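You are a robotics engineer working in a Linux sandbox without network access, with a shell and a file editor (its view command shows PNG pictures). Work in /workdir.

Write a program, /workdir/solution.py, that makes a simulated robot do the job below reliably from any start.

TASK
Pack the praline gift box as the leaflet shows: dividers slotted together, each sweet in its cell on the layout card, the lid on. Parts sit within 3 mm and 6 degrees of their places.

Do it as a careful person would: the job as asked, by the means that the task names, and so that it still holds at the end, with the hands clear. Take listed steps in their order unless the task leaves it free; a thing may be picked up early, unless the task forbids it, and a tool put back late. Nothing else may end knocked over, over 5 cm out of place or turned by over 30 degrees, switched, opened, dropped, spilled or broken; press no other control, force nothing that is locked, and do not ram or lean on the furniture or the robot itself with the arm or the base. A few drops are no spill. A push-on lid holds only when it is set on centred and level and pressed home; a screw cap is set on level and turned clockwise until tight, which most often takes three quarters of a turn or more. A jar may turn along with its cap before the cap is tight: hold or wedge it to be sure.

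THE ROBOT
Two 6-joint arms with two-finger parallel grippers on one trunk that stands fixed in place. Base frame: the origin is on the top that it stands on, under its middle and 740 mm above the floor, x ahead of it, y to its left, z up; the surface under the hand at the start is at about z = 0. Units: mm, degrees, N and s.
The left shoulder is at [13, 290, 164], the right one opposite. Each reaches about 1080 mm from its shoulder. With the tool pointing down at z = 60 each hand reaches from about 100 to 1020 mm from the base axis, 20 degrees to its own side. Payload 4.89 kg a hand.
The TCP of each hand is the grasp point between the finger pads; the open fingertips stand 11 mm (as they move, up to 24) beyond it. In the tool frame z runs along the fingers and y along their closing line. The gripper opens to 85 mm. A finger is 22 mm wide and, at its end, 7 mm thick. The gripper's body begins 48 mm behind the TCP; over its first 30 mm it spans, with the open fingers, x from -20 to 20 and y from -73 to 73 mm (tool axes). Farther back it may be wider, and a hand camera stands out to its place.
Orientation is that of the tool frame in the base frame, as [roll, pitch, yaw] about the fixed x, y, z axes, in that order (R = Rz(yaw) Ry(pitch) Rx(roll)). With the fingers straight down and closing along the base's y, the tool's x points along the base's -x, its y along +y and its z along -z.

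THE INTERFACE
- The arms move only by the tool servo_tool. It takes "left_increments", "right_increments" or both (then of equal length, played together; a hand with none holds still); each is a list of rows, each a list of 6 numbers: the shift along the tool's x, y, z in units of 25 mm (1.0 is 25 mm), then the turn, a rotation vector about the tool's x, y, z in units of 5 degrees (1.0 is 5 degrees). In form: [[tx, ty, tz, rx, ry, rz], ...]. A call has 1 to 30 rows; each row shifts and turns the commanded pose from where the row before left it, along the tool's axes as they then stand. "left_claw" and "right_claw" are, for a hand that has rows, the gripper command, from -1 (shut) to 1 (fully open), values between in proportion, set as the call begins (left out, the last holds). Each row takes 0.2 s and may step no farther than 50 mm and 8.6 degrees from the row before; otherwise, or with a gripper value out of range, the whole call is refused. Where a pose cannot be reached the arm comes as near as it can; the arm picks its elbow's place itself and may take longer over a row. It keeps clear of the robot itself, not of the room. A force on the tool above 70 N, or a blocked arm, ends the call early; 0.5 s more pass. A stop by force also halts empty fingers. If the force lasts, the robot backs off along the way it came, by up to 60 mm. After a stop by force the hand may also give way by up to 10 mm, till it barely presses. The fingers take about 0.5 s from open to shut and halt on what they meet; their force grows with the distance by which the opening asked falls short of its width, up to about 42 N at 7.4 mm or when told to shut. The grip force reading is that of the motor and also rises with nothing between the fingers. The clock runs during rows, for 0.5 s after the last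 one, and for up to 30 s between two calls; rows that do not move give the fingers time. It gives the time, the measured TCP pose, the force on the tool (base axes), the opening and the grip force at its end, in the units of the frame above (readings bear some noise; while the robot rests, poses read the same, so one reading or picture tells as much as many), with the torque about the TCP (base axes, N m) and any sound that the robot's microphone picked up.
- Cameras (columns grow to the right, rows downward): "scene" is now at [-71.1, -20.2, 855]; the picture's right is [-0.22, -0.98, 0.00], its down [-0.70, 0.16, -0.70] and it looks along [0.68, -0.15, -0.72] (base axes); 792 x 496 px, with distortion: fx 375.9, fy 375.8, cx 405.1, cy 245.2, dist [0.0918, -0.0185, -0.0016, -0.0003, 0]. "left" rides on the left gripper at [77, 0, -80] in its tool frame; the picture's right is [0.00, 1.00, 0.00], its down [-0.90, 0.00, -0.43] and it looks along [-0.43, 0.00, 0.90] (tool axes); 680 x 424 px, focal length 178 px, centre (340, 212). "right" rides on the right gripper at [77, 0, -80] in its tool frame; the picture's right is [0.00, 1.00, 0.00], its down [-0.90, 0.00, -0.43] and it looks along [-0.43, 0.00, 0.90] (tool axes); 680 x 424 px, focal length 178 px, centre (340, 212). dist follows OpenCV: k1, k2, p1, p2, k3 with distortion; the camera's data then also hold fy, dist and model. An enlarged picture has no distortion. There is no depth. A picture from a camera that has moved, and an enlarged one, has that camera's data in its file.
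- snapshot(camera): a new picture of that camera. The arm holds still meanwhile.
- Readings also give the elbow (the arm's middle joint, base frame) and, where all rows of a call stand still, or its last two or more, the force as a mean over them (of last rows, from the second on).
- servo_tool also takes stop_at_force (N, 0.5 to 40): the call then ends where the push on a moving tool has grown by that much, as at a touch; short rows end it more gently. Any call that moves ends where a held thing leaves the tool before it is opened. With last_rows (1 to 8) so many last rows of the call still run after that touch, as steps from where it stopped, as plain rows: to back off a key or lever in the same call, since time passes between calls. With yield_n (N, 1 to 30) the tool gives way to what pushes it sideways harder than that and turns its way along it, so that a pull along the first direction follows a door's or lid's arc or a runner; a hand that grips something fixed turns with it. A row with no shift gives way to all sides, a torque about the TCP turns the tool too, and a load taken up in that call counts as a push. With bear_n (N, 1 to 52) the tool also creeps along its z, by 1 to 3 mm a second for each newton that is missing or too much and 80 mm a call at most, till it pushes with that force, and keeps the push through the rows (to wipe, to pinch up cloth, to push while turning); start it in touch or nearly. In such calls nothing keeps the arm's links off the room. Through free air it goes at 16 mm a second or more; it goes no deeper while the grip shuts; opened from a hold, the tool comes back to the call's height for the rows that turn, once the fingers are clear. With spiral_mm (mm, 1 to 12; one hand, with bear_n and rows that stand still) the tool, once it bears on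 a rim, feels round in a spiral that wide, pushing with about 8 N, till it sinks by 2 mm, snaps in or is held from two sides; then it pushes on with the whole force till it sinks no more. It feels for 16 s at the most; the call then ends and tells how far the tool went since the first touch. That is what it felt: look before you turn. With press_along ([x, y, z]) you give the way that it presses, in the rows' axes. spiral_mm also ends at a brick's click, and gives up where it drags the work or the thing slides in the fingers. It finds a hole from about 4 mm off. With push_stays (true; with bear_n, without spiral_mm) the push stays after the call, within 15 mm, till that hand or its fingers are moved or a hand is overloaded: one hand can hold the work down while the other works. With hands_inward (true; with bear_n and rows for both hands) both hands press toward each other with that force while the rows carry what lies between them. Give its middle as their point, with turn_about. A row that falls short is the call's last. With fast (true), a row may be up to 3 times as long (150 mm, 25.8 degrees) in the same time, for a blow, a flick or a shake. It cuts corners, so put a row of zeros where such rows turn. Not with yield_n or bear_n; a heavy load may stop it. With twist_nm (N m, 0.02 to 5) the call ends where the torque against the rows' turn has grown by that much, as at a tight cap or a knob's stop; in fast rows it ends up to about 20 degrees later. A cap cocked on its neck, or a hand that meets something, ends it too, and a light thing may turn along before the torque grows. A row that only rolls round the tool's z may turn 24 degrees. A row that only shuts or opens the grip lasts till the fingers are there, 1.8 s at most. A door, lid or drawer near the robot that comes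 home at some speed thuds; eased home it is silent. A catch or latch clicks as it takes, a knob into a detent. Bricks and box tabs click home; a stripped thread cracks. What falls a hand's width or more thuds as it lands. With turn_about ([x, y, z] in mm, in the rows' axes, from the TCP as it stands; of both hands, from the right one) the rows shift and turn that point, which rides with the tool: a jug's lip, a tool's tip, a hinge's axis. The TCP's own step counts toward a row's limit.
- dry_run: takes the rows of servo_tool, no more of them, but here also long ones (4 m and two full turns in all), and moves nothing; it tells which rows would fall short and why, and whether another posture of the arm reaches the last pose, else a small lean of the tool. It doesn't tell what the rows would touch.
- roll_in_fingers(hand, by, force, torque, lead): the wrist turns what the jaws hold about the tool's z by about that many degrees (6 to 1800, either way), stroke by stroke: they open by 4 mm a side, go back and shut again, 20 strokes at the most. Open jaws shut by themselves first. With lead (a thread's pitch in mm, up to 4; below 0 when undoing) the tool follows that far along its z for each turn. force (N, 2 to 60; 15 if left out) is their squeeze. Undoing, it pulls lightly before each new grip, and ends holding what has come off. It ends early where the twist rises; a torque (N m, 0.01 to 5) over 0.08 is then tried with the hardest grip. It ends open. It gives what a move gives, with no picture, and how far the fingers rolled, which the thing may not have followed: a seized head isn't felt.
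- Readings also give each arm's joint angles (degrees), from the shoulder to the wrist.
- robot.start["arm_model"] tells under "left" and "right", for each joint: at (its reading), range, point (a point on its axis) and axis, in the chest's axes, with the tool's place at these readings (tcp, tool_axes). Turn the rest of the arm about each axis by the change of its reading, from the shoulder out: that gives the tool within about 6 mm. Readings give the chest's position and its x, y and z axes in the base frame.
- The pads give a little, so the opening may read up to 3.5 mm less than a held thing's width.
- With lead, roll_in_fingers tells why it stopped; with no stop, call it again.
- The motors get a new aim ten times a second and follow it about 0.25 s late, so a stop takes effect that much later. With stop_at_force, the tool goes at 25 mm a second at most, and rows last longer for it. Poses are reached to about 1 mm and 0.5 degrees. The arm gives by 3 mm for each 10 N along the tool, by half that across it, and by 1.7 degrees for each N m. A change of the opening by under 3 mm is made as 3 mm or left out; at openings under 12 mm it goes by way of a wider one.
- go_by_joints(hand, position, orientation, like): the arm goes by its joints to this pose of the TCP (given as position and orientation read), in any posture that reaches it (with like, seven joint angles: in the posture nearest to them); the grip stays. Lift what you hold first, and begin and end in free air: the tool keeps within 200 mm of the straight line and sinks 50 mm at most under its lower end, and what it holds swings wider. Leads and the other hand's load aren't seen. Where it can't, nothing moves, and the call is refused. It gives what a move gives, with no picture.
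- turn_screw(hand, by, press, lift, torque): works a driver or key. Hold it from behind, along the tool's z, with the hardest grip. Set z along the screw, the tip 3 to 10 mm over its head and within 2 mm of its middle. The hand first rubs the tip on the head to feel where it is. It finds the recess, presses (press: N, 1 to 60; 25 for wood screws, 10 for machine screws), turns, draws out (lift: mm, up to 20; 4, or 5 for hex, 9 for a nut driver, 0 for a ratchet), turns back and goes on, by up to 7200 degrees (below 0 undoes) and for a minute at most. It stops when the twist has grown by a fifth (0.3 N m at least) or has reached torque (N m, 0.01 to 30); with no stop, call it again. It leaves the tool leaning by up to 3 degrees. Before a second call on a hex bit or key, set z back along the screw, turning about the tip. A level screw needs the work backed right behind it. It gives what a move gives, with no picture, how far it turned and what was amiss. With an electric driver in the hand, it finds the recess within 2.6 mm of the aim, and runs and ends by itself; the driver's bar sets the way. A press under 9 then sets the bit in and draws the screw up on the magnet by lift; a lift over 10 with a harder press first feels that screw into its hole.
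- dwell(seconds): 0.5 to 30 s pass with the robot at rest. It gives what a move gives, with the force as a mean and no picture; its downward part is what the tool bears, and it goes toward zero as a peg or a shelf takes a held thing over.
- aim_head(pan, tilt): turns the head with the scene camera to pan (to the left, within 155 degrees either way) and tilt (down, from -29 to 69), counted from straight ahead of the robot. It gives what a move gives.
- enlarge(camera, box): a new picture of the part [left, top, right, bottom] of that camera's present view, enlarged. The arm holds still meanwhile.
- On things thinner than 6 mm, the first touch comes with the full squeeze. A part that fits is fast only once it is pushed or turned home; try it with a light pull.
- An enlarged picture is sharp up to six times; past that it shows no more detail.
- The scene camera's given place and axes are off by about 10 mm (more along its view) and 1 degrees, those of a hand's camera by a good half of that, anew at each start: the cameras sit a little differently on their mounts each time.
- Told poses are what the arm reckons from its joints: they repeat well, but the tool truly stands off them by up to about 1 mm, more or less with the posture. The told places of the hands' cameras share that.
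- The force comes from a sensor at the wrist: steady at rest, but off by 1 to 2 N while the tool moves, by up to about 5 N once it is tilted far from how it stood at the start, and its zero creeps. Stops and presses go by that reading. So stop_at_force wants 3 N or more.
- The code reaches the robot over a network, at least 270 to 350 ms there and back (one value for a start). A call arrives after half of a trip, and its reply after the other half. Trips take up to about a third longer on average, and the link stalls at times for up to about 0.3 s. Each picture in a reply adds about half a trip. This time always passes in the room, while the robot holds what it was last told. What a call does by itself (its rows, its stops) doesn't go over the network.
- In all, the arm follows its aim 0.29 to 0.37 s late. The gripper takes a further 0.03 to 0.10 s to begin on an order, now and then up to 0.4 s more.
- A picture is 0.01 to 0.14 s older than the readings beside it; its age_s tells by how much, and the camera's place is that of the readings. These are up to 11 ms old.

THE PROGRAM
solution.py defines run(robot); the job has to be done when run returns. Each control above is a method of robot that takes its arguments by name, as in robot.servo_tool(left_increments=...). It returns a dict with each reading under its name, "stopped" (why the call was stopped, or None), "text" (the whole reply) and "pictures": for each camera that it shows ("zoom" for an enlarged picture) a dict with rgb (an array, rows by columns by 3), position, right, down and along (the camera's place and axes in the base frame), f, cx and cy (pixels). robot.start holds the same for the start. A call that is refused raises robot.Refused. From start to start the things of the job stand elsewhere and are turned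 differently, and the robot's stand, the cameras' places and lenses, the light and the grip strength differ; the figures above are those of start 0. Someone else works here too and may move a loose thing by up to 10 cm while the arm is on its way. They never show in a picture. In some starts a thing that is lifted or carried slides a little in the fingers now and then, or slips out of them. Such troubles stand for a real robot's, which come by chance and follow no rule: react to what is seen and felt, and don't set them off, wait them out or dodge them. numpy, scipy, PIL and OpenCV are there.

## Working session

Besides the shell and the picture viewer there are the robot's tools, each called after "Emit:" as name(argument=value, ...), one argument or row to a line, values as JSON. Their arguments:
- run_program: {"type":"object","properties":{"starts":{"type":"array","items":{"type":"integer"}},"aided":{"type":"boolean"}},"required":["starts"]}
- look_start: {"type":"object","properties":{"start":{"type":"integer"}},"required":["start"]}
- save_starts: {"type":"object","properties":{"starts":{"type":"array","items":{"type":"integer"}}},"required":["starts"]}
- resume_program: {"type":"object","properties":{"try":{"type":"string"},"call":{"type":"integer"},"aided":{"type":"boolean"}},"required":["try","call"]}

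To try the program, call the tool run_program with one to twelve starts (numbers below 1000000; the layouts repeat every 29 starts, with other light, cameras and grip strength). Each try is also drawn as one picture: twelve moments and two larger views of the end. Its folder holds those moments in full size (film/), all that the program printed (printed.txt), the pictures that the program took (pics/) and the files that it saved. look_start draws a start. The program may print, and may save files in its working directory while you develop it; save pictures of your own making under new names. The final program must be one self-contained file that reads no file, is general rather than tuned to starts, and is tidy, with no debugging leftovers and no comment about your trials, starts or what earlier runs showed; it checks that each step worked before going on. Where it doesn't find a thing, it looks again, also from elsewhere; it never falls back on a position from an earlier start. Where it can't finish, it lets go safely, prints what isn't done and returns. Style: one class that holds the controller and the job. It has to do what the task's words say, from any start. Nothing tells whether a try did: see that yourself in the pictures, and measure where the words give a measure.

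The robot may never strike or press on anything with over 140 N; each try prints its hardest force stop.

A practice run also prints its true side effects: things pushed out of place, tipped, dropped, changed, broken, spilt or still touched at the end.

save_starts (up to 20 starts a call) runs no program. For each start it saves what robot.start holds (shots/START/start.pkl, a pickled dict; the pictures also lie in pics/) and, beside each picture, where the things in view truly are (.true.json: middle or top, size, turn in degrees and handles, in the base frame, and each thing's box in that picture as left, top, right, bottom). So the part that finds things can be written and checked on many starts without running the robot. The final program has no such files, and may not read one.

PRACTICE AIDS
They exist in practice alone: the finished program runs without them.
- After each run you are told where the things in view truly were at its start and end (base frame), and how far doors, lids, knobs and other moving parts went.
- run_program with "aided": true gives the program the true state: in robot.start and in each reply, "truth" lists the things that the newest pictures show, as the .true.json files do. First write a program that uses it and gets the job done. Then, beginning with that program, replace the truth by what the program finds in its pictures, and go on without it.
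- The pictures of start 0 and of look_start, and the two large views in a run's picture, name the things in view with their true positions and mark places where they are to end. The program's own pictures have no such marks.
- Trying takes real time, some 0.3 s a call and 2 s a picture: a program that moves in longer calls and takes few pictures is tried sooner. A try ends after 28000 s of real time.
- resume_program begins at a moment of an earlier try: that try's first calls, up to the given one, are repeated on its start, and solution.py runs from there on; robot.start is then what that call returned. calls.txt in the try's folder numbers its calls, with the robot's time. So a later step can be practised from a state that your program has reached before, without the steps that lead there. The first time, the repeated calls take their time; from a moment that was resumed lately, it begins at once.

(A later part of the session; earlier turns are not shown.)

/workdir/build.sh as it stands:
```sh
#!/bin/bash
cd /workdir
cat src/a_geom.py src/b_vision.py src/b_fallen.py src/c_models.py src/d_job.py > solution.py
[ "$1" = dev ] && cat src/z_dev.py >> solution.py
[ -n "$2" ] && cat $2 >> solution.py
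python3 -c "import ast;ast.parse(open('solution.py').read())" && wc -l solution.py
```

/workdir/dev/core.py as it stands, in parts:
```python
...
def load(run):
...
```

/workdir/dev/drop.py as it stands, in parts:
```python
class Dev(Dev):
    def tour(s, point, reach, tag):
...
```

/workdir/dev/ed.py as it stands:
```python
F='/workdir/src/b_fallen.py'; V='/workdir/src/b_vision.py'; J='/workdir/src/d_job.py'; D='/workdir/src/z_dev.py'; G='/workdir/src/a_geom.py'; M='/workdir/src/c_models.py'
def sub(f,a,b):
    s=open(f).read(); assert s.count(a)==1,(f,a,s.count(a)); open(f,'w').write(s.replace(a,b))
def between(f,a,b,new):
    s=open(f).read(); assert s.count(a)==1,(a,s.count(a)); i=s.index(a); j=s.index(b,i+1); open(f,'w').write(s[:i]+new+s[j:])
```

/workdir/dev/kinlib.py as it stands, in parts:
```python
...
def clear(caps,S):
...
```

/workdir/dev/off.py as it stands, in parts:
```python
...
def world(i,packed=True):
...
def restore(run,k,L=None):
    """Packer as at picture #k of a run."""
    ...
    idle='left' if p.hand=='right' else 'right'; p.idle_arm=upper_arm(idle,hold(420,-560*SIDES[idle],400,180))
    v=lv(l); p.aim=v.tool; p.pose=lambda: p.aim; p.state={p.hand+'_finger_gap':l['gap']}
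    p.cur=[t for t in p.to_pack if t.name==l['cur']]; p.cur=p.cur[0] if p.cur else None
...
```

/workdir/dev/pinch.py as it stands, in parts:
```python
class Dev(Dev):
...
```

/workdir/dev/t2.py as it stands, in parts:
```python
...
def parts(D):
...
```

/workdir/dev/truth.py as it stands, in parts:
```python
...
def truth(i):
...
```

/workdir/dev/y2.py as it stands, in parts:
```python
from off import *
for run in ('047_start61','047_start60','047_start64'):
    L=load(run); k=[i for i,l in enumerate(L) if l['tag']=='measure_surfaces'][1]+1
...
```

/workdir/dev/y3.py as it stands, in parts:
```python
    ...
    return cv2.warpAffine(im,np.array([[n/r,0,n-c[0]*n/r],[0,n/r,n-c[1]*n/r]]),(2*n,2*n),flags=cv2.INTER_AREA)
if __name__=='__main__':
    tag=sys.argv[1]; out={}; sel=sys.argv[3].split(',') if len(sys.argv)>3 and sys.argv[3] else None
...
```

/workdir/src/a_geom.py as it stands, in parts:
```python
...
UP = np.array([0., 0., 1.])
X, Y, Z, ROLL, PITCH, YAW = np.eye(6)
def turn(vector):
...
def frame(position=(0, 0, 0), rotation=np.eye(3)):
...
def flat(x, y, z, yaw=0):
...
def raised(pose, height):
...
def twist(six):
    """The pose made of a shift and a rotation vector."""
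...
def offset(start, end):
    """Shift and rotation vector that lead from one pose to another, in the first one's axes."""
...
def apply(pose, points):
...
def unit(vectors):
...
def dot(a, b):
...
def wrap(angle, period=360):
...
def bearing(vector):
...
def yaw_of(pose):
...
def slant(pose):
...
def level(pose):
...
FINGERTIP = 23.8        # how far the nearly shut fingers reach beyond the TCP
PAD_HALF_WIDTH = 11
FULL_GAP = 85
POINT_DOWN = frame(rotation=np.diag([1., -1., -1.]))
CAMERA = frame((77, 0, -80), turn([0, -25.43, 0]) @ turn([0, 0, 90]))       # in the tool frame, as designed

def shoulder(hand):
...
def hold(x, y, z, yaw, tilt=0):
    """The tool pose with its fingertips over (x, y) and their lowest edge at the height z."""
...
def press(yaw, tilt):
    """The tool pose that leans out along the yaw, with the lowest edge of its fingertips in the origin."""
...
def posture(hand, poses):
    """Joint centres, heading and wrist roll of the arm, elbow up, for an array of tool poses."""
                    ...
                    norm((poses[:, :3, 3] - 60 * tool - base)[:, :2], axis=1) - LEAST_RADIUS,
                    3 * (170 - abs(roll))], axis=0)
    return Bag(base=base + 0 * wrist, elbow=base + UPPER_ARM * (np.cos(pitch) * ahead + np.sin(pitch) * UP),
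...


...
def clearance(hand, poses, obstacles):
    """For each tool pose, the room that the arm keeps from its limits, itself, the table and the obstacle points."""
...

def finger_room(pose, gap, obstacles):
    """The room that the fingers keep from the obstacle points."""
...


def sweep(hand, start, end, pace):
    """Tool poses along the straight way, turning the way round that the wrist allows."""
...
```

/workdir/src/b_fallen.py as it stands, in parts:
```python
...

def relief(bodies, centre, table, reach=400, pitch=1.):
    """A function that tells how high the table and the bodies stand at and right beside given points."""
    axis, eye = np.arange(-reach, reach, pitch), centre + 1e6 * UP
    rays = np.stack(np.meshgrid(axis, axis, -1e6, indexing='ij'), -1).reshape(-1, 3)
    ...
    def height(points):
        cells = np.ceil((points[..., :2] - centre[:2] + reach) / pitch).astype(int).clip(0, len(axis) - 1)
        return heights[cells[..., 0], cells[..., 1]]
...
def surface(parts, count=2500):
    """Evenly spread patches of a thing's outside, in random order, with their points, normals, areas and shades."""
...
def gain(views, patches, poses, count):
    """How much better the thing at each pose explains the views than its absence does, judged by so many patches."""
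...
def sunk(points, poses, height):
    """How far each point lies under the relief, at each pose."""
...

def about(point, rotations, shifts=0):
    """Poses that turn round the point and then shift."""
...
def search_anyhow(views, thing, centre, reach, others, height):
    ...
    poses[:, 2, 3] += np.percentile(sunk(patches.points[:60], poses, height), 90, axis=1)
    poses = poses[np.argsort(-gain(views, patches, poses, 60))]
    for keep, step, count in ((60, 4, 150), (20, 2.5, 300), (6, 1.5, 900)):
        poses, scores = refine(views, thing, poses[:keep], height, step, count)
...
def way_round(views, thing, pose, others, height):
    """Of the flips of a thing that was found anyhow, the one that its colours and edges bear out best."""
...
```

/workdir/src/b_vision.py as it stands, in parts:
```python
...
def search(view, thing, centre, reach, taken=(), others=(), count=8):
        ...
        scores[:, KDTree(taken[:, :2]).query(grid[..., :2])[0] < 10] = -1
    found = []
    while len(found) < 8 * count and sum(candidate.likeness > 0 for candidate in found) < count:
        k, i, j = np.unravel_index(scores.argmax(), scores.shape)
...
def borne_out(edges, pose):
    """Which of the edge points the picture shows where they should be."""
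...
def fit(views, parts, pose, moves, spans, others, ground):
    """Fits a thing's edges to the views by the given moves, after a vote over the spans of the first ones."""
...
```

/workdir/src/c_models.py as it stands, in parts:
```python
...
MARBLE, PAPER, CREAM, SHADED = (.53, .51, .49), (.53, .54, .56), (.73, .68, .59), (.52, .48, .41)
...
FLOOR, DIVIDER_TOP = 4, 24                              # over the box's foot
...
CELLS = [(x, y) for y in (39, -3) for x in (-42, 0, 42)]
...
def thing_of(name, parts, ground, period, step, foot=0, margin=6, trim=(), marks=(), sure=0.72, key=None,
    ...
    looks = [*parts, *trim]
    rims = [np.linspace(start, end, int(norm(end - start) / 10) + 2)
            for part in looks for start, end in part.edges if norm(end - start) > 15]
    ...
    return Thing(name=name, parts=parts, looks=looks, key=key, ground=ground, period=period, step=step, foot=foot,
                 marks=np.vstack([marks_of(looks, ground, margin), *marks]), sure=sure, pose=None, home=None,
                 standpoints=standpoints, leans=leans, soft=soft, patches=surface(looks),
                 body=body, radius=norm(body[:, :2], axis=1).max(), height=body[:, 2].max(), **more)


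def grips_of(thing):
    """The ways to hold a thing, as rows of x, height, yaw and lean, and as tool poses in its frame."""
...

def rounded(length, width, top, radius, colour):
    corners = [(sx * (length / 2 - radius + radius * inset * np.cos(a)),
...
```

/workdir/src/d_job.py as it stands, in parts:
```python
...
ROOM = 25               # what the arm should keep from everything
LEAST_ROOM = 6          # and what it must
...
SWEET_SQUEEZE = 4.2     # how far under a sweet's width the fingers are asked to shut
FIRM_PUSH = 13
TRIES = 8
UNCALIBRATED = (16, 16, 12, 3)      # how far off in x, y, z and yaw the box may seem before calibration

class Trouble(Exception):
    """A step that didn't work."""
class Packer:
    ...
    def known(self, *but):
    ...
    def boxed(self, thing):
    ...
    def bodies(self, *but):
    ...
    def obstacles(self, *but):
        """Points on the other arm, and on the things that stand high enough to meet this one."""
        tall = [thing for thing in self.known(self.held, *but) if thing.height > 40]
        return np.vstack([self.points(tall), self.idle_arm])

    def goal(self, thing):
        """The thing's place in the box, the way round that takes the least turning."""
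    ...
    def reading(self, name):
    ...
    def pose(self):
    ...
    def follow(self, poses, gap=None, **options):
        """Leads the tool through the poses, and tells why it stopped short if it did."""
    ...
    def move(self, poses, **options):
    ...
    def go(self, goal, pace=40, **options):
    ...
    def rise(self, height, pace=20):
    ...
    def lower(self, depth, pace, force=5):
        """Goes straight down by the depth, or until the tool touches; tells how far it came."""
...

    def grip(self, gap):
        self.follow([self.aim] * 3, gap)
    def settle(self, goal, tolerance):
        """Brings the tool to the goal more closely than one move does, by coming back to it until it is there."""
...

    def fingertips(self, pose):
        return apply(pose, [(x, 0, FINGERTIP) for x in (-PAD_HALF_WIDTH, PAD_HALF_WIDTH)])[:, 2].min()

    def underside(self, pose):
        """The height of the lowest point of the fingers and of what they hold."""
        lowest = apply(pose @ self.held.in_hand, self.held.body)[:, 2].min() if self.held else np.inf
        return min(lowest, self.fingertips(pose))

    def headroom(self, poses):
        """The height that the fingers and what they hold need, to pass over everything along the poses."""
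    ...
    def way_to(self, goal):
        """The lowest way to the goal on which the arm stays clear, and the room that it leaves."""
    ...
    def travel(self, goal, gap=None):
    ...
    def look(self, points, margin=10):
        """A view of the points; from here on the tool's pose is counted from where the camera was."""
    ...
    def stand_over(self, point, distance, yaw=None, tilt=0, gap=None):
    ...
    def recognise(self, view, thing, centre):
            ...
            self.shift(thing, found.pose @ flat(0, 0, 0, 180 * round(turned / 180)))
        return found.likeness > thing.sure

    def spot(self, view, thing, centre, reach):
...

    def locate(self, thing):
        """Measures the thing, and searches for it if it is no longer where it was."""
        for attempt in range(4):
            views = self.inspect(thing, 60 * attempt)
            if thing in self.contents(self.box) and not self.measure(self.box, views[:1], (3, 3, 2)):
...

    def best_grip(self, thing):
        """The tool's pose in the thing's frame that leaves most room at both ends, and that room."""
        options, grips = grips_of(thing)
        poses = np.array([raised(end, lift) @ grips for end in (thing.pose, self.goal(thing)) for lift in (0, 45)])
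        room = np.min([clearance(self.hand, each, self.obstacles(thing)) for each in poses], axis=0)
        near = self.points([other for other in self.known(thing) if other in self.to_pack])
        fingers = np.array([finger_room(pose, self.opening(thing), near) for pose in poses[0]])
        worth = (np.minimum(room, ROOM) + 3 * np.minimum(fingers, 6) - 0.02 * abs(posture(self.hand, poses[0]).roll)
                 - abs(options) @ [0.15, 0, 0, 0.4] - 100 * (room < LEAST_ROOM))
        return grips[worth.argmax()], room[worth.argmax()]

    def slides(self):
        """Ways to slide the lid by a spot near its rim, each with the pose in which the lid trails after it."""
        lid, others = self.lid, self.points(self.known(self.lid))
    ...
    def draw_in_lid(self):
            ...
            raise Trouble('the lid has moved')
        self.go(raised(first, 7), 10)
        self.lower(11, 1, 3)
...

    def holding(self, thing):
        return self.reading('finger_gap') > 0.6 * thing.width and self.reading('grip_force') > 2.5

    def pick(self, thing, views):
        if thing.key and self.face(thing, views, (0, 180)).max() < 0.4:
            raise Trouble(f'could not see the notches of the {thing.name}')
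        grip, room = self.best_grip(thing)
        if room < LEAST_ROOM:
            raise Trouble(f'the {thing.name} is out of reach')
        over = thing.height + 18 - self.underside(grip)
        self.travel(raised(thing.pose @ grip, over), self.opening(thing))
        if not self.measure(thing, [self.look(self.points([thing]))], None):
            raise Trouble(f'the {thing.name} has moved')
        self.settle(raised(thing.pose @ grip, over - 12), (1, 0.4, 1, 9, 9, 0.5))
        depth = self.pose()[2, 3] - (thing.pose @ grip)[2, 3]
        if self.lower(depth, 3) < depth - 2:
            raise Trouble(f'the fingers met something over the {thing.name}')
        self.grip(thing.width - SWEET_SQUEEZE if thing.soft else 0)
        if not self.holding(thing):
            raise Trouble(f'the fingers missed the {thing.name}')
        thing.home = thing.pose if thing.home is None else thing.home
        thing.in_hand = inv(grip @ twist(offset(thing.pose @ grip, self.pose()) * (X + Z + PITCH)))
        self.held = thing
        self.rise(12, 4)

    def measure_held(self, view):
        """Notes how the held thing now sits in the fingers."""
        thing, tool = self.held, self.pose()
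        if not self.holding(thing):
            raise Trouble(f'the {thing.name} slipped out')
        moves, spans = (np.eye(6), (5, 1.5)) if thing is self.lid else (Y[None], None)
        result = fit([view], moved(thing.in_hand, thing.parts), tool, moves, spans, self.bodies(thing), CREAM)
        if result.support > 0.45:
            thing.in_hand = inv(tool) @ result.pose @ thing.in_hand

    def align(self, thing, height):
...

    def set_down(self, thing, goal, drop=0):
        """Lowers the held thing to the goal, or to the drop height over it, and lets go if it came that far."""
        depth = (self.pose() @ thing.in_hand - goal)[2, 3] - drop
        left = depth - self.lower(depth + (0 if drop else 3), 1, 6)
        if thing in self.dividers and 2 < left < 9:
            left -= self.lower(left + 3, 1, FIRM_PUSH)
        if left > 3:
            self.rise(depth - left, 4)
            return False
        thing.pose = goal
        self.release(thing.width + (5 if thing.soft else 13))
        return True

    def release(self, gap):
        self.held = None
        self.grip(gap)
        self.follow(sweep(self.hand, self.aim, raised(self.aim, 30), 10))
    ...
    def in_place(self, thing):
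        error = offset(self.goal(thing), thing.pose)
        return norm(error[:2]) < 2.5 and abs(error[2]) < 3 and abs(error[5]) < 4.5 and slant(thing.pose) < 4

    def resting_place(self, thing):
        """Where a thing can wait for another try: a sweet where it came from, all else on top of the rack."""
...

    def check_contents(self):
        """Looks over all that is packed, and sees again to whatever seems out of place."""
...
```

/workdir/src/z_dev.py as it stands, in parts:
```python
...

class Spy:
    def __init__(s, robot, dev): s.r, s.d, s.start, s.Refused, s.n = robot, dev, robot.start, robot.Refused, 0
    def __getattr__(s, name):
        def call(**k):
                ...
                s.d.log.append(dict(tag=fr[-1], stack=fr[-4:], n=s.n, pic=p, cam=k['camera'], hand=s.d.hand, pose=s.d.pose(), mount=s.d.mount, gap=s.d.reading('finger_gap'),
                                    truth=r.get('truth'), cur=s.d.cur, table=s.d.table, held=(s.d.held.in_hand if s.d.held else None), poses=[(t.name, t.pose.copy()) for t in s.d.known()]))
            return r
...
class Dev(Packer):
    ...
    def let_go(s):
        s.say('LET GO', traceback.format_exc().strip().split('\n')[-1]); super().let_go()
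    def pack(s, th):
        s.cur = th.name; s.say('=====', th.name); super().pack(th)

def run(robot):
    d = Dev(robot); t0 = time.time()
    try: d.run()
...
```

```bash
cd /workdir && cat > dev/e1.py <<'E'
from ed import *
# ---- geometry
sub(G,'''                    3 * (170 - abs(roll))], axis=0)''','''                    3 * (170 - abs(roll)), 300 * (0.88 - abs(dot(tool, across)))], axis=0)''')
between(G,'def finger_room(','def sweep(','''def fingers(gap, margin=0):
    """Points that fill the open fingers and a margin beside them, in the tool frame."""
    x, y, z, side = np.meshgrid(np.linspace(-1, 1, 11), np.linspace(0, 1, 6), np.arange(0, 40, 4), (-1, 1))
    outside = gap / 2 + y * (np.where(z < 7, 7, 13) + margin)
    return np.c_[x.ravel() * (PAD_HALF_WIDTH + margin), (side * outside).ravel(), FINGERTIP - z.ravel()]


def fingertips(pose):
    """The height of the fingers' lowest edge."""
    return apply(pose, [(x, 0, FINGERTIP) for x in (-PAD_HALF_WIDTH, PAD_HALF_WIDTH)])[:, 2].min()


''')
s=open(G).read().rstrip('\n')+'\n'; open(G,'w').write(s)
# ---- fallen
sub(F,'''    poses = poses[np.argsort(-gain(views, patches, poses, 60))]
''','''    poses = np.insert(poses[np.argsort(-gain(views, patches, poses, 60))], 0, thing.pose, axis=0)
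''')
between(F,'    found = []\n    for pose, score','    return found\n','''    moves, likely = np.eye(6)[:6 if thing.period > 1 else 5], scores > scores[0] - 0.25
    fits = [fit(views, thing.parts, pose, moves, None, others, MARBLE) for pose in poses[likely]]
    votes = [np.hstack([0, *(borne_out(edges, each.pose) - 0.5 for edges in each.outlines)]) for each in fits]
    return fits[np.argmax(scores[likely] + np.array([each.sum() for each in votes]) / max(map(len, votes)))]
#X''')
sub(F,'#X    return found\n','')
sub(F,'def relief(bodies, centre, table, reach=400, pitch=1.):','def relief(bodies, centre, reach, table):')
sub(F,'np.arange(-reach, reach, pitch), centre','np.arange(-reach, reach, 1.), centre')
sub(F,'np.ceil((points[..., :2] - centre[:2] + reach) / pitch)','np.ceil(points[..., :2] - centre[:2] + reach)')
# ---- models
sub(M,"sure=sure, pose=None, home=None,","sure=sure, pose=None, fallen=False,")
sub(M,"patches=surface(looks),\n","patches=surface(looks),\n                 core=surface(parts[:1] if soft else parts).points,\n")
sub(M,"np.linspace(start, end, int(norm(end - start) / 10) + 2)","np.linspace(start, end, int(norm(end - start) / 10) + 2)")
sub(M,'''def rounded(''','''def closing_axes(thing):
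    """The directions in a thing's frame along which the fingers may squeeze it, each with its width that way."""
    across = [(turn([0, 0, yaw])[:, 1], thing.width) for yaw in sorted({yaw for _, _, yaw in thing.grips})]
    return across + [(side * UP, np.ptp(thing.core[:, 2])) for side in (-1, 1) if thing.soft]


def bite(thing, in_hand, margin=0):
    """The share of a thing that lies between the pads, and by how much it is narrower there than at its widest."""
    x, y, z = apply(in_hand, thing.core).T
    between = (abs(x) < PAD_HALF_WIDTH - margin) & (z < FINGERTIP - margin)
    return Bag(share=between.mean(), narrowing=np.ptp(y) - (np.ptp(y[between]) if between.any() else 0))


def stances(thing, in_hand):
    """Tool poses in which the held thing stands on the origin, ranked by how much is left to do to get it upright.

    A divider that is upside down is stood aslant, so that it falls flat.
    """
    axis = in_hand[:3, 2 if abs(in_hand[1, 2]) < 0.7 else 0]
    found = []
    for lean in wrap(bearing([-axis[2], axis[0]]) + np.arange(0, 360, 90)):
        tool = hold(0, 0, 0, 0, np.clip(lean, *LEANS))
        _, y, z = (tool @ in_hand)[2, :3]
        rank, askew = 1 - z + 0.5 * abs(y), abs(lean - np.clip(lean, *LEANS))
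        if not thing.soft and z < 0.5:
            tool, askew = frame(rotation=turn([25, 0, 0])) @ tool, askew if z < -0.5 else 90
        points = apply(tool @ in_hand, thing.core)
        if askew <= (15 if np.ptp(points[:, 2]) < 70 else 0):
            foot = np.r_[points[:, :2].mean(0), points[:, 2].min()]
            found.append(Bag(rank=rank + askew / 100, tool=frame(-foot) @ tool))
    return sorted(found, key=lambda stance: stance.rank)


def rounded(''')
sub(G,"FULL_GAP = 85\n","FULL_GAP = 85\nLEANS = (-35, 60)       # how far the tool can lean right over the table, with its camera low and high\n")
# ---- job
between(J,'    def fingertips(self, pose):','    def underside(','')
s=open(J).read().replace('self.fingertips(','fingertips('); open(J,'w').write(s)
sub(J,'TRIES = 8\n','EDGE_GRIP = 19          # an opening that holds a divider by its edges without bending it\nCELL_GAP = 25           # the widest opening with which the fingers fit into a cell\nUPRIGHT = 12            # up to this slant a thing counts as standing\nTRIES = 12\n')
sub(J,'''        tall = [thing for thing in self.known(self.held, *but) if thing.height > 40]
        return np.vstack([self.points(tall), self.idle_arm])
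''','''        tall = [thing for thing in self.known(self.held, *but) if self.points([thing])[:, 2].max() > 45]
        return np.vstack([self.points(tall), self.idle_arm])

    def everything(self, *but):
        """Points on all that a hand may meet when it leans close over the table."""
        return np.vstack([self.points(self.known(*but)), self.idle_arm])

    def relief_without(self, thing, centre, reach):
        return relief(self.bodies(thing), centre, reach, self.table)
''')
sub(J,'''    def locate(self, thing):
        """Measures the thing, and searches for it if it is no longer where it was."""
        for attempt in range(4):
''','''    def tour(self, point, reach):
        """Views of what lies within reach of the point, from as many of four sides as are clear."""
        views, yaw = [], yaw_of(self.aim)
        for spin, aside in ((0, -110), (0, 110), (90, 110), (90, -110)):
            try:
                self.stand_over(apply(flat(*point, yaw + spin), (0, aside, 0)), 170, yaw + spin, gap=FULL_GAP)
            except Trouble:
                continue
            views.append(self.look(point[None], reach))
        return views

    def find_fallen(self, thing):
        """Searches for a thing that may lie anyhow, round where it was last and then farther out."""
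        last, others = np.r_[apply(thing.pose, thing.patches.middle)[:2], self.table + 10], self.bodies(thing)
        height = self.relief_without(thing, last, 400)
        toward_box = bearing(self.box.pose[:3, 3] - last)
        for distance, heading in [(0, 0), *product([190], (0, 60, -60, 120, -120, 180))]:
            point = apply(flat(*last, toward_box + heading), (distance, 0, 0))
            for reach, margin in ((120, 0), (12, thing.radius)):
                views = self.tour(point, reach + margin)
                found = search_anyhow(views, thing, point, reach, others, height) if len(views) > 1 else None
                if not found or found.likeness < 0.08:
                    break
                point = apply(found.pose, thing.patches.middle)
            else:
                found = way_round(views, thing, found.pose, others, height)
                if found.support > 0.4:
                    thing.pose = level(found.pose) if thing.soft and slant(found.pose) < 6 else found.pose
                    return views
        raise Trouble(f'could not find the {thing.name} again')

    def locate(self, thing):
        """Measures the thing, and searches for it if it is no longer where it was."""
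        if thing.fallen:
            views = self.find_fallen(thing)
            if slant(thing.pose) > 6 or not self.boxed(thing):
                return views
        for attempt in range(4):
''')
between(J,'    def best_grip(','    def slides(','''    def best_grip(self, thing):
        """The tool's pose in the thing's frame that leaves most room at both ends, for the arm and the fingers."""
        options, grips = grips_of(thing)
        poses = np.array([raised(end, lift) @ grips for end in (thing.pose, self.goal(thing)) for lift in (0, 45)])
        room = np.min([clearance(self.hand, each, self.obstacles(thing)) for each in poses], axis=0)
        height = self.relief_without(thing, thing.pose[:3, 3], 100)
        free = sum(sunk(fingers(self.opening(thing), margin), poses[0], height).max(1) < 0 for margin in (0, 2, 4, 6))
        worth = (np.minimum(room, ROOM) + 5 * free - 0.02 * abs(posture(self.hand, poses[0]).roll)
                 - abs(options) @ [0.15, 0, 0, 0.4] - 100 * (room < LEAST_ROOM) - 100 * (free == 0))
        best = worth.argmax()
        return Bag(pose=grips[best], room=room[best], clear=free[best] > 0 and room[best] >= LEAST_ROOM)

''')
between(J,'    def holding(self','    def measure_held(','''    def holding(self, thing):
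        return self.reading('finger_gap') > 0.6 * thing.width and self.reading('grip_force') > (2.5 if thing.soft else 1)

    def reach_for(self, thing, grip, opening):
        """Brings the open fingers down round the thing, to the grip's pose in its frame."""
        over = self.points([thing])[:, 2].max() + 18 - fingertips(thing.pose @ grip)
        self.travel(raised(thing.pose @ grip, over), opening)
        view = self.look(self.points([thing]))
        if slant(thing.pose) < UPRIGHT and not self.measure(thing, [view], None):
            raise Trouble(f'the {thing.name} has moved')
        self.settle(raised(thing.pose @ grip, over - 12), (1, 0.4, 1, 9, 9, 0.5))
        depth = self.pose()[2, 3] - (thing.pose @ grip)[2, 3]
        if self.lower(depth, 3) < depth - 2:
            raise Trouble(f'the fingers met something over the {thing.name}')

    def squeeze(self, thing, width):
        self.grip(width - SWEET_SQUEEZE if thing.soft else 0)

    def lift(self, thing, in_hand):
        if not self.holding(thing):
            raise Trouble(f'the fingers missed the {thing.name}')
        thing.in_hand, self.held = in_hand, thing
        self.rise(12, 4)

    def pick(self, thing, views):
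        if thing.key and not thing.fallen and self.face(thing, views, (0, 180)).max() < 0.4:
            raise Trouble(f'could not see the notches of the {thing.name}')
        grip = self.best_grip(thing)
        if not grip.clear:
            raise Trouble(f'the {thing.name} is out of reach')
        self.reach_for(thing, grip.pose, self.opening(thing))
        self.squeeze(thing, thing.width)
        self.lift(thing, inv(grip.pose @ twist(offset(thing.pose @ grip.pose, self.pose()) * (X + Z + PITCH))))

''')
between(J,'    def set_down(','    def release(','''    def set_down(self, thing, goal, drop=0):
        """Lowers the held thing to the goal, or to the drop height over it, and lets go if it came that far."""
        depth = (self.pose() @ thing.in_hand - goal)[2, 3] - drop
        left = depth - self.lower(depth + (0 if drop else 3), 1, 6)
        if thing in self.dividers and 2 < left < 9:
            left -= self.lower(left + 3, 1, FIRM_PUSH)
        if left > 3:
            self.rise(depth - left, 4)
            if thing in self.dividers and left > 17:
                raise Trouble(f'the {thing.name} has slid in the fingers')
            return False
        thing.pose, thing.fallen = goal, False
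        self.release(thing.width + (5 if thing.soft else 13))
        return True

''')
sub(J,"abs(error[5]) < 4.5 and","abs(error[5]) < 5 and")
between(J,'    def resting_place(','    def check_contents(','''    # ------------------------------------------------------------ setting up what has fallen

    def plan_rescue(self, thing):
        """The grip on a thing that lies anyhow from which it can be stood nearest to upright, if there is any."""
        middle, obstacles, plans = apply(thing.pose, thing.patches.middle), self.everything(thing), []
        height = self.relief_without(thing, middle, 130)
        shifts = (0, -0.3, 0.3, -0.6, 0.6, -0.85, 0.85) if thing.radius > 20 else (0,)
        for axis, width in closing_axes(thing):
            closing = thing.pose[:3, :3] @ axis
            if abs(closing[2]) > 0.7:
                continue
            tilt = turn(np.degrees(np.arcsin(closing[2])) * unit(np.cross(UP, closing)))
            squared = about(middle, tilt[None])[0] @ thing.pose        # as the pads will turn it
            spread = max(np.ptp(apply(thing.pose, thing.core) @ unit(closing * [1, 1, 0])), width)
            for shift, lean, spare in product(shifts, range(LEANS[0], LEANS[1] + 1, 5), (12, 4)):
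                tool = hold(0, 0, 0, bearing(closing) - 90, lean)
                tool[:3, 3] = middle + shift * thing.radius * squared[:3, 0] - (FINGERTIP - 3) * tool[:3, 2]
                tool = raised(tool, max(sunk(fingers(spread + spare), tool[None], height).max() + 0.7, 0))
                in_hand = inv(tool) @ squared
                sure = bite(thing, in_hand, 1.5)
                if sure.share > 0 and sure.narrowing < min(3.5, width):
                    rank = min([stance.rank for stance in stances(thing, in_hand)], default=np.inf)
                    plans.append(Bag(tool=tool, in_hand=in_hand, opening=spread + spare,
                                     width=width - bite(thing, in_hand).narrowing,
                                     worth=10 * np.log(sure.share) + 0.5 * spare - 15 * abs(shift) - 0.1 * abs(lean)
                                     - 100 * rank))
        return self.best_plan(plans, obstacles)

    def best_plan(self, plans, obstacles):
        """The plan of most worth among those whose tool pose the arm can take."""
        plans = [plan for plan in plans if plan.worth > -np.inf]
        rooms = clearance(self.hand, [plan.tool for plan in plans], obstacles) if plans else []
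        for plan, room in zip(plans, rooms):
            plan.worth += min(room, ROOM) if room > LEAST_ROOM else -np.inf
        for plan in sorted(plans, key=lambda plan: -plan.worth)[:30]:
            if plan.worth > -np.inf and self.way_to(plan.tool).room > 0:
                return plan
        return None

    def take_by_edges(self, thing):
        """Takes a divider that lies flat by its long edges, if there is room for that."""
        height, plans = self.relief_without(thing, thing.pose[:3, 3], 130), []
        downward = frame(rotation=turn([90 * np.sign(thing.pose[2, 1]), 0, 0]))
        for shift, yaw in product(np.arange(-0.9, 1, 0.15), (0, 180)):
            tool = (thing.pose @ frame(thing.patches.middle + shift * thing.radius * X[:3]) @ downward
                    @ flat(0, 0, 1 - FINGERTIP, yaw))
            if sunk(fingers(CELL_GAP), tool[None], height).max() < 1.8:
                plans.append(Bag(tool=tool, worth=-30 * abs(shift) - 0.01 * abs(offset(self.aim, tool)[5])))
        plan = self.best_plan(plans, self.everything(thing))
        if plan:
            self.reach_for(thing, inv(thing.pose) @ plan.tool, CELL_GAP)
            self.move([raised(self.pose(), -1)] * 3)
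            self.grip(EDGE_GRIP)
            self.lift(thing, inv(plan.tool) @ thing.pose)
            self.topple(thing)
        return plan

    def topple(self, thing):
        """Points the hand upward and opens it a little, so that the divider falls flat on the lower finger."""
        outward, plans = bearing(self.aim[:3, 3] - shoulder(self.hand)), []
        for z, spin, roll in product(range(260, 500, 60), range(-60, 61, 20), (90, 270)):
            tool = flat(*self.aim[:2, 3], z, outward + spin) @ frame(rotation=turn([0, 75, 0])) @ flat(0, 0, 0, roll)
            if (tool @ thing.in_hand)[2, 2] > 0:
                plans.append(Bag(tool=tool, worth=-0.05 * (z + abs(spin))))
        plan = self.best_plan(plans, self.obstacles())
        if not plan or not self.holding(thing):
            raise Trouble(f'could not turn the {thing.name} up')
        self.travel(plan.tool)
        self.follow([self.aim] * 5, EDGE_GRIP + 5)
        self.grip(0)
        fall = turn(90 * np.cross(UP, thing.in_hand[:3, 2]))
        thing.in_hand = frame((thing.in_hand[0, 3], 0, FINGERTIP - 0.5), fall @ thing.in_hand[:3, :3])

    def take_from_cell(self, thing):
        """Centres a praline in its cell by a pinch over the dividers, and then takes it as deep as the fingers fit."""
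        local = inv(self.box.pose) @ thing.pose
        middle = apply(local, thing.patches.middle)
        cell = min(CELLS, key=lambda cell: norm(middle[:2] - cell))
        if thing not in self.pralines or abs(middle[:2] - cell).max() > 10 or middle[2] > DIVIDER_TOP:
            return None
        plans = []
        for yaw in range(0, 360, 90):
            tool = hold(*cell, DIVIDER_TOP + 0.7, yaw)
            worth = abs((middle[:2] - cell) @ tool[:2, 1]) - 30 * abs(local[:3, 2] @ tool[:3, 1])
            plans.append(Bag(tool=self.box.pose @ tool, worth=worth))
        plan = self.best_plan(plans, self.obstacles())
        if plan:
            self.reach_for(thing, inv(thing.pose) @ plan.tool, 44)
            across = plan.tool[:3, 1]
            thing.pose = frame(across * ((plan.tool[:3, 3] - apply(thing.pose, thing.patches.middle)) @ across)) @ thing.pose
            for deeper in (False, True):
                if deeper and not self.holding(thing):
                    self.grip(CELL_GAP)
                    self.lower(5, 1, 3)
                in_hand = inv(self.pose()) @ thing.pose
                if not (deeper and self.holding(thing)):
                    width = thing.width - bite(thing, in_hand).narrowing
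                    self.squeeze(thing, min(width, CELL_GAP) if deeper else width)
            self.lift(thing, in_hand)
        return plan

    def rake(self, thing):
        """Draws a thing that the fingers can't get round towards the open, with their shut tips pressed on it."""
        middle, points = apply(thing.pose, thing.patches.middle), apply(thing.pose, thing.core[:300])
        height = self.relief_without(thing, middle, 150)
        points[:, 2] = np.maximum(points[:, 2], height(points)) + 2
        best = Bag(cost=np.inf)
        for heading in yaw_of(self.box.pose) + np.arange(0, 360, 30):
            shifts = np.array([frame(apply(flat(0, 0, 0, heading), (far, 0, 0))) for far in range(2, 40, 2)])
            blocked = np.maximum.accumulate((sunk(points, shifts, height) > 0).mean(1) > 0.01)
            costs = (sunk(widened(points, 14), shifts, height) > 0).mean(1) + blocked - 1e-4 * np.arange(len(shifts))
            if costs.min() < best.cost:
                best = Bag(cost=costs.min(), shift=shifts[costs.argmin()])
        plans = []
        for spot, yaw in product(points[:100], yaw_of(thing.pose) + np.arange(0, 360, 90)):
            under = norm(points[:, :2] - spot[:2], axis=1) < 6
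            tool = hold(*spot[:2], points[under, 2].max() - 2, yaw)
            if sunk(fingers(0), np.array([tool, best.shift @ tool]), height).max() < 0:
                plans.append(Bag(tool=tool, worth=-norm((spot - middle)[:2]) - 0.01 * abs(offset(self.aim, tool)[5])))
        plan = self.best_plan(plans, self.obstacles())
        if not plan:
            raise Trouble(f'could not get at the {thing.name}')
        self.travel(raised(plan.tool, 12), 0)
        self.look(self.points([thing]))
        self.drag(plan.tool, best.shift @ plan.tool, 3)
        thing.pose = best.shift @ thing.pose

    def set_up(self, thing):
        """Brings a thing that lies anyhow or is hemmed in one step nearer to standing upright in the open."""
        thing.fallen = True
        if not thing.soft and abs(thing.pose[2, 1]) > 0.7:
            plan = self.take_by_edges(thing)
        elif plan := self.plan_rescue(thing):
            self.reach_for(thing, inv(thing.pose) @ plan.tool, plan.opening)
            self.squeeze(thing, plan.width)
            self.lift(thing, plan.in_hand)
        else:
            plan = self.take_from_cell(thing)
        if plan:
            self.let_go()
        else:
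            self.rake(thing)

    def resting_place(self, thing):
        """The tool's pose that stands the held thing on a free spot nearby, where it can be taken again."""
        height = self.relief_without(thing, self.box.pose[:3, 3], 400)
        grid = np.array(list(product(range(-105, 106, 15), repeat=2)))
        spots = np.array([surface.pose @ flat(x, y, surface.height, yaw) for surface in (self.mat, self.board, self.rack)
                          for x, y in grid for yaw in range(0, 360, 30)])
        for stance, margin in product(stances(thing, thing.in_hand), (26, 16, 4)):
            standing = stance.tool @ thing.in_hand
            foot = apply(standing, thing.core[:80]) * [1, 1, 0]
            flat_spots = spots[abs(sunk(foot, spots, height)).max(1) < 0.8]
            free = flat_spots[sunk(widened(foot, margin), flat_spots, height).max(1, initial=0) < 0.8]
            free = free[np.argsort(norm((free[:, :3, 3] - self.aim[:3, 3])[:, :2], axis=1))[:1000]]
            if thing.soft and slant(standing) > 45:
                next_grips = [hold(0, 0, 2, bearing(standing[:, 2]) + 180 * (lean > 0), lean) for lean in (-30, 60)]
            else:
                next_grips = [hold(0, 0, 10, yaw) for yaw in (0, 180)]
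            if len(free):
                again = np.max([clearance(self.hand, free @ grip, self.everything(thing)) for grip in next_grips], 0)
                turns = [norm(offset(self.aim, tool) * [0.1, 0.1, 0.1, 0.05, 0.05, 0.05]) for tool in free @ stance.tool]
                plans = [Bag(tool=raised(spot @ stance.tool, 6), worth=min(room, ROOM) - turned)
                         for spot, room, turned in zip(free, again, turns) if room > LEAST_ROOM]
                if plan := self.best_plan(plans, self.everything(thing)):
                    return plan.tool
        return None

    def let_go(self):
        """Puts down what the hand still holds, and draws the hand up. A divider is pressed square as it lands."""
        thing = self.held
        if thing is None:
            return self.release(self.reading('finger_gap') + 10)
        tool = self.resting_place(thing) if self.holding(thing) else None
        if tool is not None:
            self.follow(self.way_to(raised(tool, 6)).poses)
        if self.holding(thing):
            self.lower(self.underside(self.aim) - self.table + 3, 1, FIRM_PUSH if thing in self.dividers else 4)
        thing.pose, thing.fallen = self.pose() @ thing.in_hand, thing is not self.lid
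        if not self.holding(thing):
            thing.pose = flat(*thing.pose[:2, 3], self.table + thing.foot, yaw_of(thing.pose))
        self.release(self.reading('finger_gap') + (12 if thing.soft else 26))

    # ------------------------------------------------------------ packing

    def pack(self, thing):
        for _ in range(TRIES):
            try:
                views = self.locate(thing)
                if self.in_place(thing):
                    self.packed.append(thing)
                    return
                grip = self.best_grip(thing)
                if thing is self.lid and grip.room < 1.5 * LEAST_ROOM:
                    self.draw_in_lid()
                elif thing is self.lid or grip.clear and slant(thing.pose) < UPRIGHT:
                    self.pick(thing, views)
                    self.place(thing)
                else:
                    self.set_up(thing)
            except Trouble as trouble:
                print(f'Trying again: {trouble}.')
                thing.fallen = thing is not self.lid
                self.let_go()
        raise Trouble(f'the {thing.name} would not go into its place')

''')
between(J,'''        self.go(raised(first, 7), 10)''','    def holding(','''        self.drag(first, last, 4)
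        self.lid.pose = pose

    def drag(self, first, last, force):
        """Sets the shut fingertips down at the first pose, and draws them to the last while they press."""
        self.go(raised(first, 7), 10)
        self.lower(11, 1, 3)
        way = sweep(self.hand, self.aim, frame((last - first)[:3, 3]) @ self.aim, 5)
        self.follow([self.aim] * 3 + way, bear_n=force, press_along=(-self.aim[2, :3]).tolist())
        self.aim = self.pose()
        self.rise(30, 10)

''')
sub(F,'def about(','''def widened(points, margin):
    """The points, and copies of them shifted sideways by up to the margin."""
    shifts = [turn([0, 0, yaw]) @ [share * margin, 0, 0] for yaw in range(0, 360, 45) for share in (0.5, 1)]
    return np.vstack([points, *(points + shift for shift in shifts)])


def about(''')
# ---- dev
between(D,'    def best_grip(','    def grip(','''    def find_fallen(s, th):
        v = super().find_fallen(th); s.say('NOTE found', s.where(th), s.true(th)); return v
    def where(s, th): return f"{apply(inv(s.box.pose) @ th.pose, th.patches.middle).round()} slant {slant(th.pose):.0f}"
    def true(s, th):
        c = s.truth.get(th.name); m = apply(th.pose, th.patches.middle)
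        if not c: return ''
        t = min(c, key=lambda t: norm(m - t['centre'])); return f"(true {t['tilt']} off {norm(m - t['centre']):.1f})"
    def plan_rescue(s, th):
        p = super().plan_rescue(th)
        s.say('NOTE rescue', *([] if not p else [f"lean {bearing([-p.tool[2, 2], p.tool[2, 0]]):.0f} open {p.opening:.0f} w {p.width:.1f} bite {bite(th, p.in_hand).share:.2f} worth {p.worth:.0f}"])); return p
    def take_by_edges(s, th): s.say('NOTE edges'); return super().take_by_edges(th)
    def take_from_cell(s, th): s.say('NOTE cell'); return super().take_from_cell(th)
    def drag(s, a, b, f): s.say('NOTE drag', (b - a)[:2, 3].round()); return super().drag(a, b, f)
    def resting_place(s, th):
        T = super().resting_place(th)
        s.say('NOTE rest', *([] if T is None else [apply(inv(s.box.pose) @ T @ th.in_hand, th.patches.middle).round(), f"slant {slant(T @ th.in_hand):.0f} lean {bearing([-T[2, 2], T[2, 0]]):.0f}"])); return T
''')
sub(D,"        s.say('LET GO', traceback.format_exc().strip().split('\\n')[-1]); super().let_go()","        e = traceback.format_exc().strip().split('\\n')[-1]\n        if 'NoneType: None' not in e: s.say('LET GO', e)\n        super().let_go()")
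sub(D,"class Spy:","""_anyhow = search_anyhow


def search_anyhow(v, th, c, r, *a):
    f = _anyhow(v, th, c, r, *a); LAST['dev'].say('anyhow', len(v), r, f'{f.likeness:.2f}', apply(f.pose, th.patches.middle).round()); return f


class Spy:""")
sub(D,"d = Dev(robot); t0","d = LAST['dev'] = Dev(robot); t0")
sub(D,"poses=[(t.name, t.pose.copy()) for t in s.d.known()]))","poses=[(t.name, t.pose.copy()) for t in s.d.known()], idx=[k for k, t in enumerate(s.d.dividers) if t is getattr(s.d, 'th', None)]))")
sub(D,"s.cur = th.name; s.say('====='","s.cur = th.name; s.th = th; s.say('====='")
E
cd dev && python3 e1.py && cd .. && ./build.sh dev && python3 - <<'E'
import sys,time; sys.path.insert(0,'/workdir/dev')
from off import *
t=time.time(); p=world(2); print(time.time()-t)
E
```

```text
1884 solution.py
0.4404332637786865
```

```bash
cd /workdir/dev && cat > y11.py <<'E'
from off import *
import time
O={}
for f in glob.glob('flips_close_*.pkl'): O.update(pickle.load(open(f,'rb')))
def mock(p,out):
    def follow(poses,gap=None,**k):
        p.aim=poses[-1]
        if gap is not None: p.state[p.hand+'_finger_gap']=gap
    p.follow=follow; p.look=lambda *a:None; p.measure=lambda *a:True; p.holding=lambda t:True
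    def lower(d,pace,force=5):
        if p.held: d=min(d,p.underside(p.aim)-p.rest_z)
        p.aim=raised(p.aim,-d); return d
    p.lower=lower
    lean=lambda T:f"{bearing([-T[2,2],T[2,0]]):.0f}"
    for n in ('take_by_edges','take_from_cell','rake','topple'):
        def w(th,f=getattr(p,n),n=n): out.append(n.split('_')[-1]); return f(th)
        setattr(p,n,w)
    def pr(th,f=p.plan_rescue):
        r=f(th); out.append(f"L{lean(r.tool)} o{r.opening:.0f} w{r.width:.0f} b{bite(th,r.in_hand).share:.2f}" if r else 'nogrip'); return r
    def rp(th,f=p.resting_place):
        T=f(th); p.rest_z=p.underside(T)-6 if T is not None else 0
        out.append('norest' if T is None else f"->L{lean(T)} s{slant(T@th.in_hand):.0f} z{p.rest_z-p.table:.0f};"); return T
    def dr(a,b,F): out.append(str((b-a)[:2,3].round()))
    p.plan_rescue=pr; p.resting_place=rp; p.drag=dr
def go(name,p,th):
    out=[]; mock(p,out); t0=time.time()
    try:
        for k in range(4):
            g=p.best_grip(th)
            if g.clear and slant(th.pose)<UPRIGHT: out.append('OK'); break
            p.set_up(th)
            if not th.soft and slant(th.pose)>140: th.pose=flat(*th.pose[:2,3],p.rest_z+1,yaw_of(th.pose))@frame(rotation=turn([90,0,0]))
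    except Trouble as e: out.append('TROUBLE '+str(e)[:24])
    print(name,*out,f'{time.time()-t0:.0f}s',flush=True)
if __name__=='__main__':
  for r in sys.argv[1].split(','):
    run='047_start'+r; L=load(run); groups={}
    for i,l in enumerate(L):
        if l['tag']=='close': groups.setdefault(l['idx'],[]).append(i)
    for idx,ks in groups.items():
        n=f'{r}/{idx}'
        if n not in O or (len(sys.argv)>2 and n not in sys.argv[2].split(',')): continue
        p,_,_=restore(run,ks[-1]+1,L); l=L[ks[-1]]; c=[t for t in p.to_pack if t.name==l['cur']]; th=c[idx%2] if len(c)>1 else c[0]
        Fs=O[n]['F']; N=max(f[4] for f in Fs); th.pose=max(Fs,key=lambda f:f[1]+(f[3]-0.5*f[4])/N)[0]
        if th.soft and slant(th.pose)<6: th.pose=level(th.pose)
        go(f"{n} {th.name[:5]} {slant(th.pose):.0f} {apply(inv(p.box.pose)@th.pose,th.patches.middle).round().astype(int).tolist()}:".replace(', ',','),p,th)
E
(python3 y11.py 61,64,68 > o1.txt 2>&1 & python3 y11.py 60,75,30 > o2.txt 2>&1; wait; cat o1.txt o2.txt | tail -70)
```

```text
61/6 raspb 135 [-41,45,19]: L-10 o43 w27 b0.30 ->L58 s90 z10; L-30 o39 w27 b0.43 ->L60 s0 z12; OK 7s
61/8 foile 173 [23,10,31]: L-30 o39 w27 b0.46 ->L56 s90 z12; L-30 o39 w27 b0.43 ->L60 s0 z12; OK 5s
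61/5 white 90 [132,11,10]: L-25 o35 w23 b0.41 ->L60 s5 z3; OK 2s
61/4 dark  91 [-35,-145,12]: L-30 o39 w27 b0.43 ->L60 s1 z12; OK 3s
61/10 marzi 12 [-49,-57,32]: OK 0s
61/9 blueb 90 [221,10,15]: L45 o39 w27 b0.42 ->L-35 s10 z2; OK 5s
61/7 pista 88 [39,-1,18]: L45 o31 w25 b0.13 ->L43 s90 z3; L-30 o39 w27 b0.42 ->L60 s0 z3; OK 10s
64/0 long  80 [64,14,19]: edges topple ->L0 s0 z1; OK 2s
64/1 long  91 [-46,-27,19]: edges topple ->L0 s0 z1; OK 1s
64/2 short 108 [-37,79,12]: edges rake [-37.  10.] edges rake [-27.  27.] edges rake [-27.  27.] edges rake [ 27. -27.] 3s
64/3 short 91 [-224,54,11]: edges topple ->L0 s0 z12; OK 2s
64/6 raspb 91 [56,-126,12]: L-30 o39 w27 b0.42 ->L60 s1 z12; OK 3s
64/10 marzi 0 [176,-62,14]: OK 0s
64/4 dark  0 [-247,-38,23]: OK 0s
64/7 pista 0 [13,-22,16]: OK 0s
64/9 blueb 180 [147,33,12]: L-30 o39 w27 b0.22 ->L60 s90 z0; L-30 o39 w27 b0.42 ->L60 s0 z3; OK 5s
64/5 white 153 [-14,22,17]: L-5 o36 w23 b0.44 ->L58 s90 z3; L-30 o35 w23 b0.41 ->L60 s0 z3; OK 6s
64/8 foile 93 [124,-22,12]: L60 o39 w27 b0.32 ->L-34 s0 z3; OK 2s
68/0 long  91 [-51,-43,19]: edges topple ->L0 s0 z2; OK 1s
68/1 long  8 [-111,55,18]: OK 0s
68/2 short 33 [7,54,13]: L0 o24 w2 b0.15 ->L0 s0 z2; OK 3s
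68/3 short 28 [86,-65,9]: L0 o23 w2 b0.15 ->L-0 s0 z2; OK 6s
68/8 foile 0 [0,27,17]: OK 0s
68/4 dark  0 [86,24,13]: OK 0s
68/6 raspb 0 [18,-24,16]: OK 0s
68/5 white 91 [-149,-11,22]: L-30 o35 w23 b0.41 ->L60 s1 z12; OK 3s
68/9 blueb 179 [-86,-67,11]: L-35 o39 w27 b0.19 ->L55 s90 z9; L-30 o39 w27 b0.42 ->L60 s0 z12; OK 7s
68/7 pista 180 [-116,11,10]: L-30 o39 w27 b0.32 ->L60 s90 z9; L-30 o39 w27 b0.42 ->L60 s0 z12; OK 8s
60/0 long  101 [21,-45,16]: edges topple ->L0 s0 z2; OK 2s
60/1 long  145 [74,67,8]: L5 o24 w2 b0.11 ->L5 s155 z2; edges topple ->L0 s0 z1; OK 4s
60/2 short 90 [-64,83,1]: edges topple ->L0 s0 z2; OK 2s
60/3 short 91 [-178,68,11]: edges topple ->L0 s0 z11; OK 2s
60/6 raspb 91 [-13,35,18]: L-35 o31 w27 b0.37 ->L56 s0 z12; OK 3s
60/4 dark  0 [38,24,16]: OK 0s
60/8 foile 88 [-125,-71,12]: L-30 o39 w27 b0.40 ->L58 s0 z12; OK 3s
60/5 white 92 [-82,-93,11]: L-30 o36 w23 b0.41 ->L60 s2 z12; OK 4s
60/7 pista 90 [-95,21,14]: L-20 o39 w27 b0.42 ->L60 s10 z11; OK 4s
60/10 marzi 0 [-218,-21,22]: OK 0s
60/9 blueb 90 [-96,-10,13]: L5 o36 w24 b0.42 ->L50 s90 z12; L-30 o39 w27 b0.42 ->L60 s0 z12; OK 10s
75/0 long  89 [6,9,5]: edges topple ->L0 s0 z1; OK 2s
75/1 long  90 [-51,-50,19]: edges topple ->L0 s0 z1; OK 2s
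75/2 short 90 [-174,32,11]: edges topple ->L0 s0 z12; OK 2s
75/3 short 78 [72,19,16]: edges topple ->L0 s0 z1; OK 2s
75/10 marzi 0 [198,-66,14]: OK 0s
75/5 white 101 [-20,30,22]: L-35 o43 w23 b0.33 ->L60 s9 z3; OK 4s
75/9 blueb 90 [115,60,11]: L-20 o39 w27 b0.42 ->L60 s10 z2; OK 3s
75/6 raspb 0 [0,-27,16]: OK 0s
75/7 pista 0 [-252,-31,22]: OK 0s
75/4 dark  120 [-90,-27,14]: L0 o42 w25 b0.42 ->L49 s90 z12; L-30 o39 w27 b0.43 ->L60 s0 z12; OK 6s
75/8 foile 92 [-131,40,12]: L-35 o31 w25 b0.28 ->L58 s0 z12; OK 3s
30/0 long  103 [-76,-12,15]: edges topple ->L0 s0 z2; OK 2s
30/1 long  90 [5,8,5]: edges topple ->L0 s0 z2; OK 2s
30/2 short 90 [122,-9,2]: edges topple ->L0 s0 z2; OK 6s
30/3 short 90 [-168,-44,11]: edges topple ->L0 s0 z12; OK 3s
30/7 pista 85 [130,44,12]: L-25 o40 w27 b0.42 ->L59 s0 z3; OK 2s
30/10 marzi 0 [-255,-14,22]: OK 0s
30/9 blueb 90 [35,5,17]: L15 o36 w24 b0.31 ->L-22 s90 z3; L-30 o39 w27 b0.42 ->L60 s0 z3; OK 6s
30/5 white 90 [99,-75,12]: L-30 o35 w23 b0.41 ->L60 s0 z3; OK 5s
```

```bash
cd /workdir && cat > dev/e1.py <<'E'
from ed import *
between(J,"            shifts = np.array([frame(apply(flat(0, 0, 0, heading)","            if costs.min() < best.cost:",'''            shifts = np.array([frame(turn([0, 0, heading]) @ [far, 0, 0]) for far in range(3, 46, 3)])
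            blocked = np.maximum.accumulate((sunk(points, shifts, height) > 0).mean(1) > 0.01)
            ground = sunk(widened(points * [1, 1, 0], 14), shifts, height)
            uneven = (abs(ground - np.median(ground, axis=1)[:, None]) > 3.5).mean(1)
            costs = uneven + blocked + 0.001 * np.arange(len(shifts))
''')
E
cd dev && python3 e1.py && cd .. && cat > dev/drop2.py <<'E'

class Dev(Dev):
    def place(s, t):
        R = s.R = getattr(s, 'R', None) or np.random.default_rng(int(s.box.pose[0, 3] * 100))
        if getattr(t, 'tried', 0) or R.random() > 0.55:
            t.tried = 1; return super().place(t)
        t.tried = 1; a, b = (s.pose() @ t.in_hand)[:3, 3], s.goal(t)[:3, 3]; k = R.choice([0.4, 1])
        for _ in range(300):
            at = b + (a - b) * R.uniform(0, 1) ** 2 + R.uniform(-12, 12, 3)
            P = flat(*at, yaw_of(s.goal(t)) + R.uniform(-25, 25)) @ twist(k * np.r_[0, 0, 0, R.uniform(-30, 30), R.uniform(-40, 40) * (0.3 if t.radius > 30 else 1), 0]) @ inv(t.in_hand)
            P = raised(P, s.headroom([P]) + R.uniform(0, 8) - s.underside(P))
            if clearance(s.hand, [P], s.obstacles())[0] > 15 and s.way_to(P).room > 5: break
        s.travel(P); s.grip(t.width + 14); s.grip(t.width + 14); s.say('NOTE DROP'); raise Trouble('left the tool')
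    def pack(s, t):
        try: super().pack(t)
        except Trouble as e:
            s.say('NOTE FAILED', e); print('FAILED', e)
            if t in s.dividers or t is s.lid: raise
E
./build.sh dev dev/drop2.py
```

```text
1904 solution.py
```

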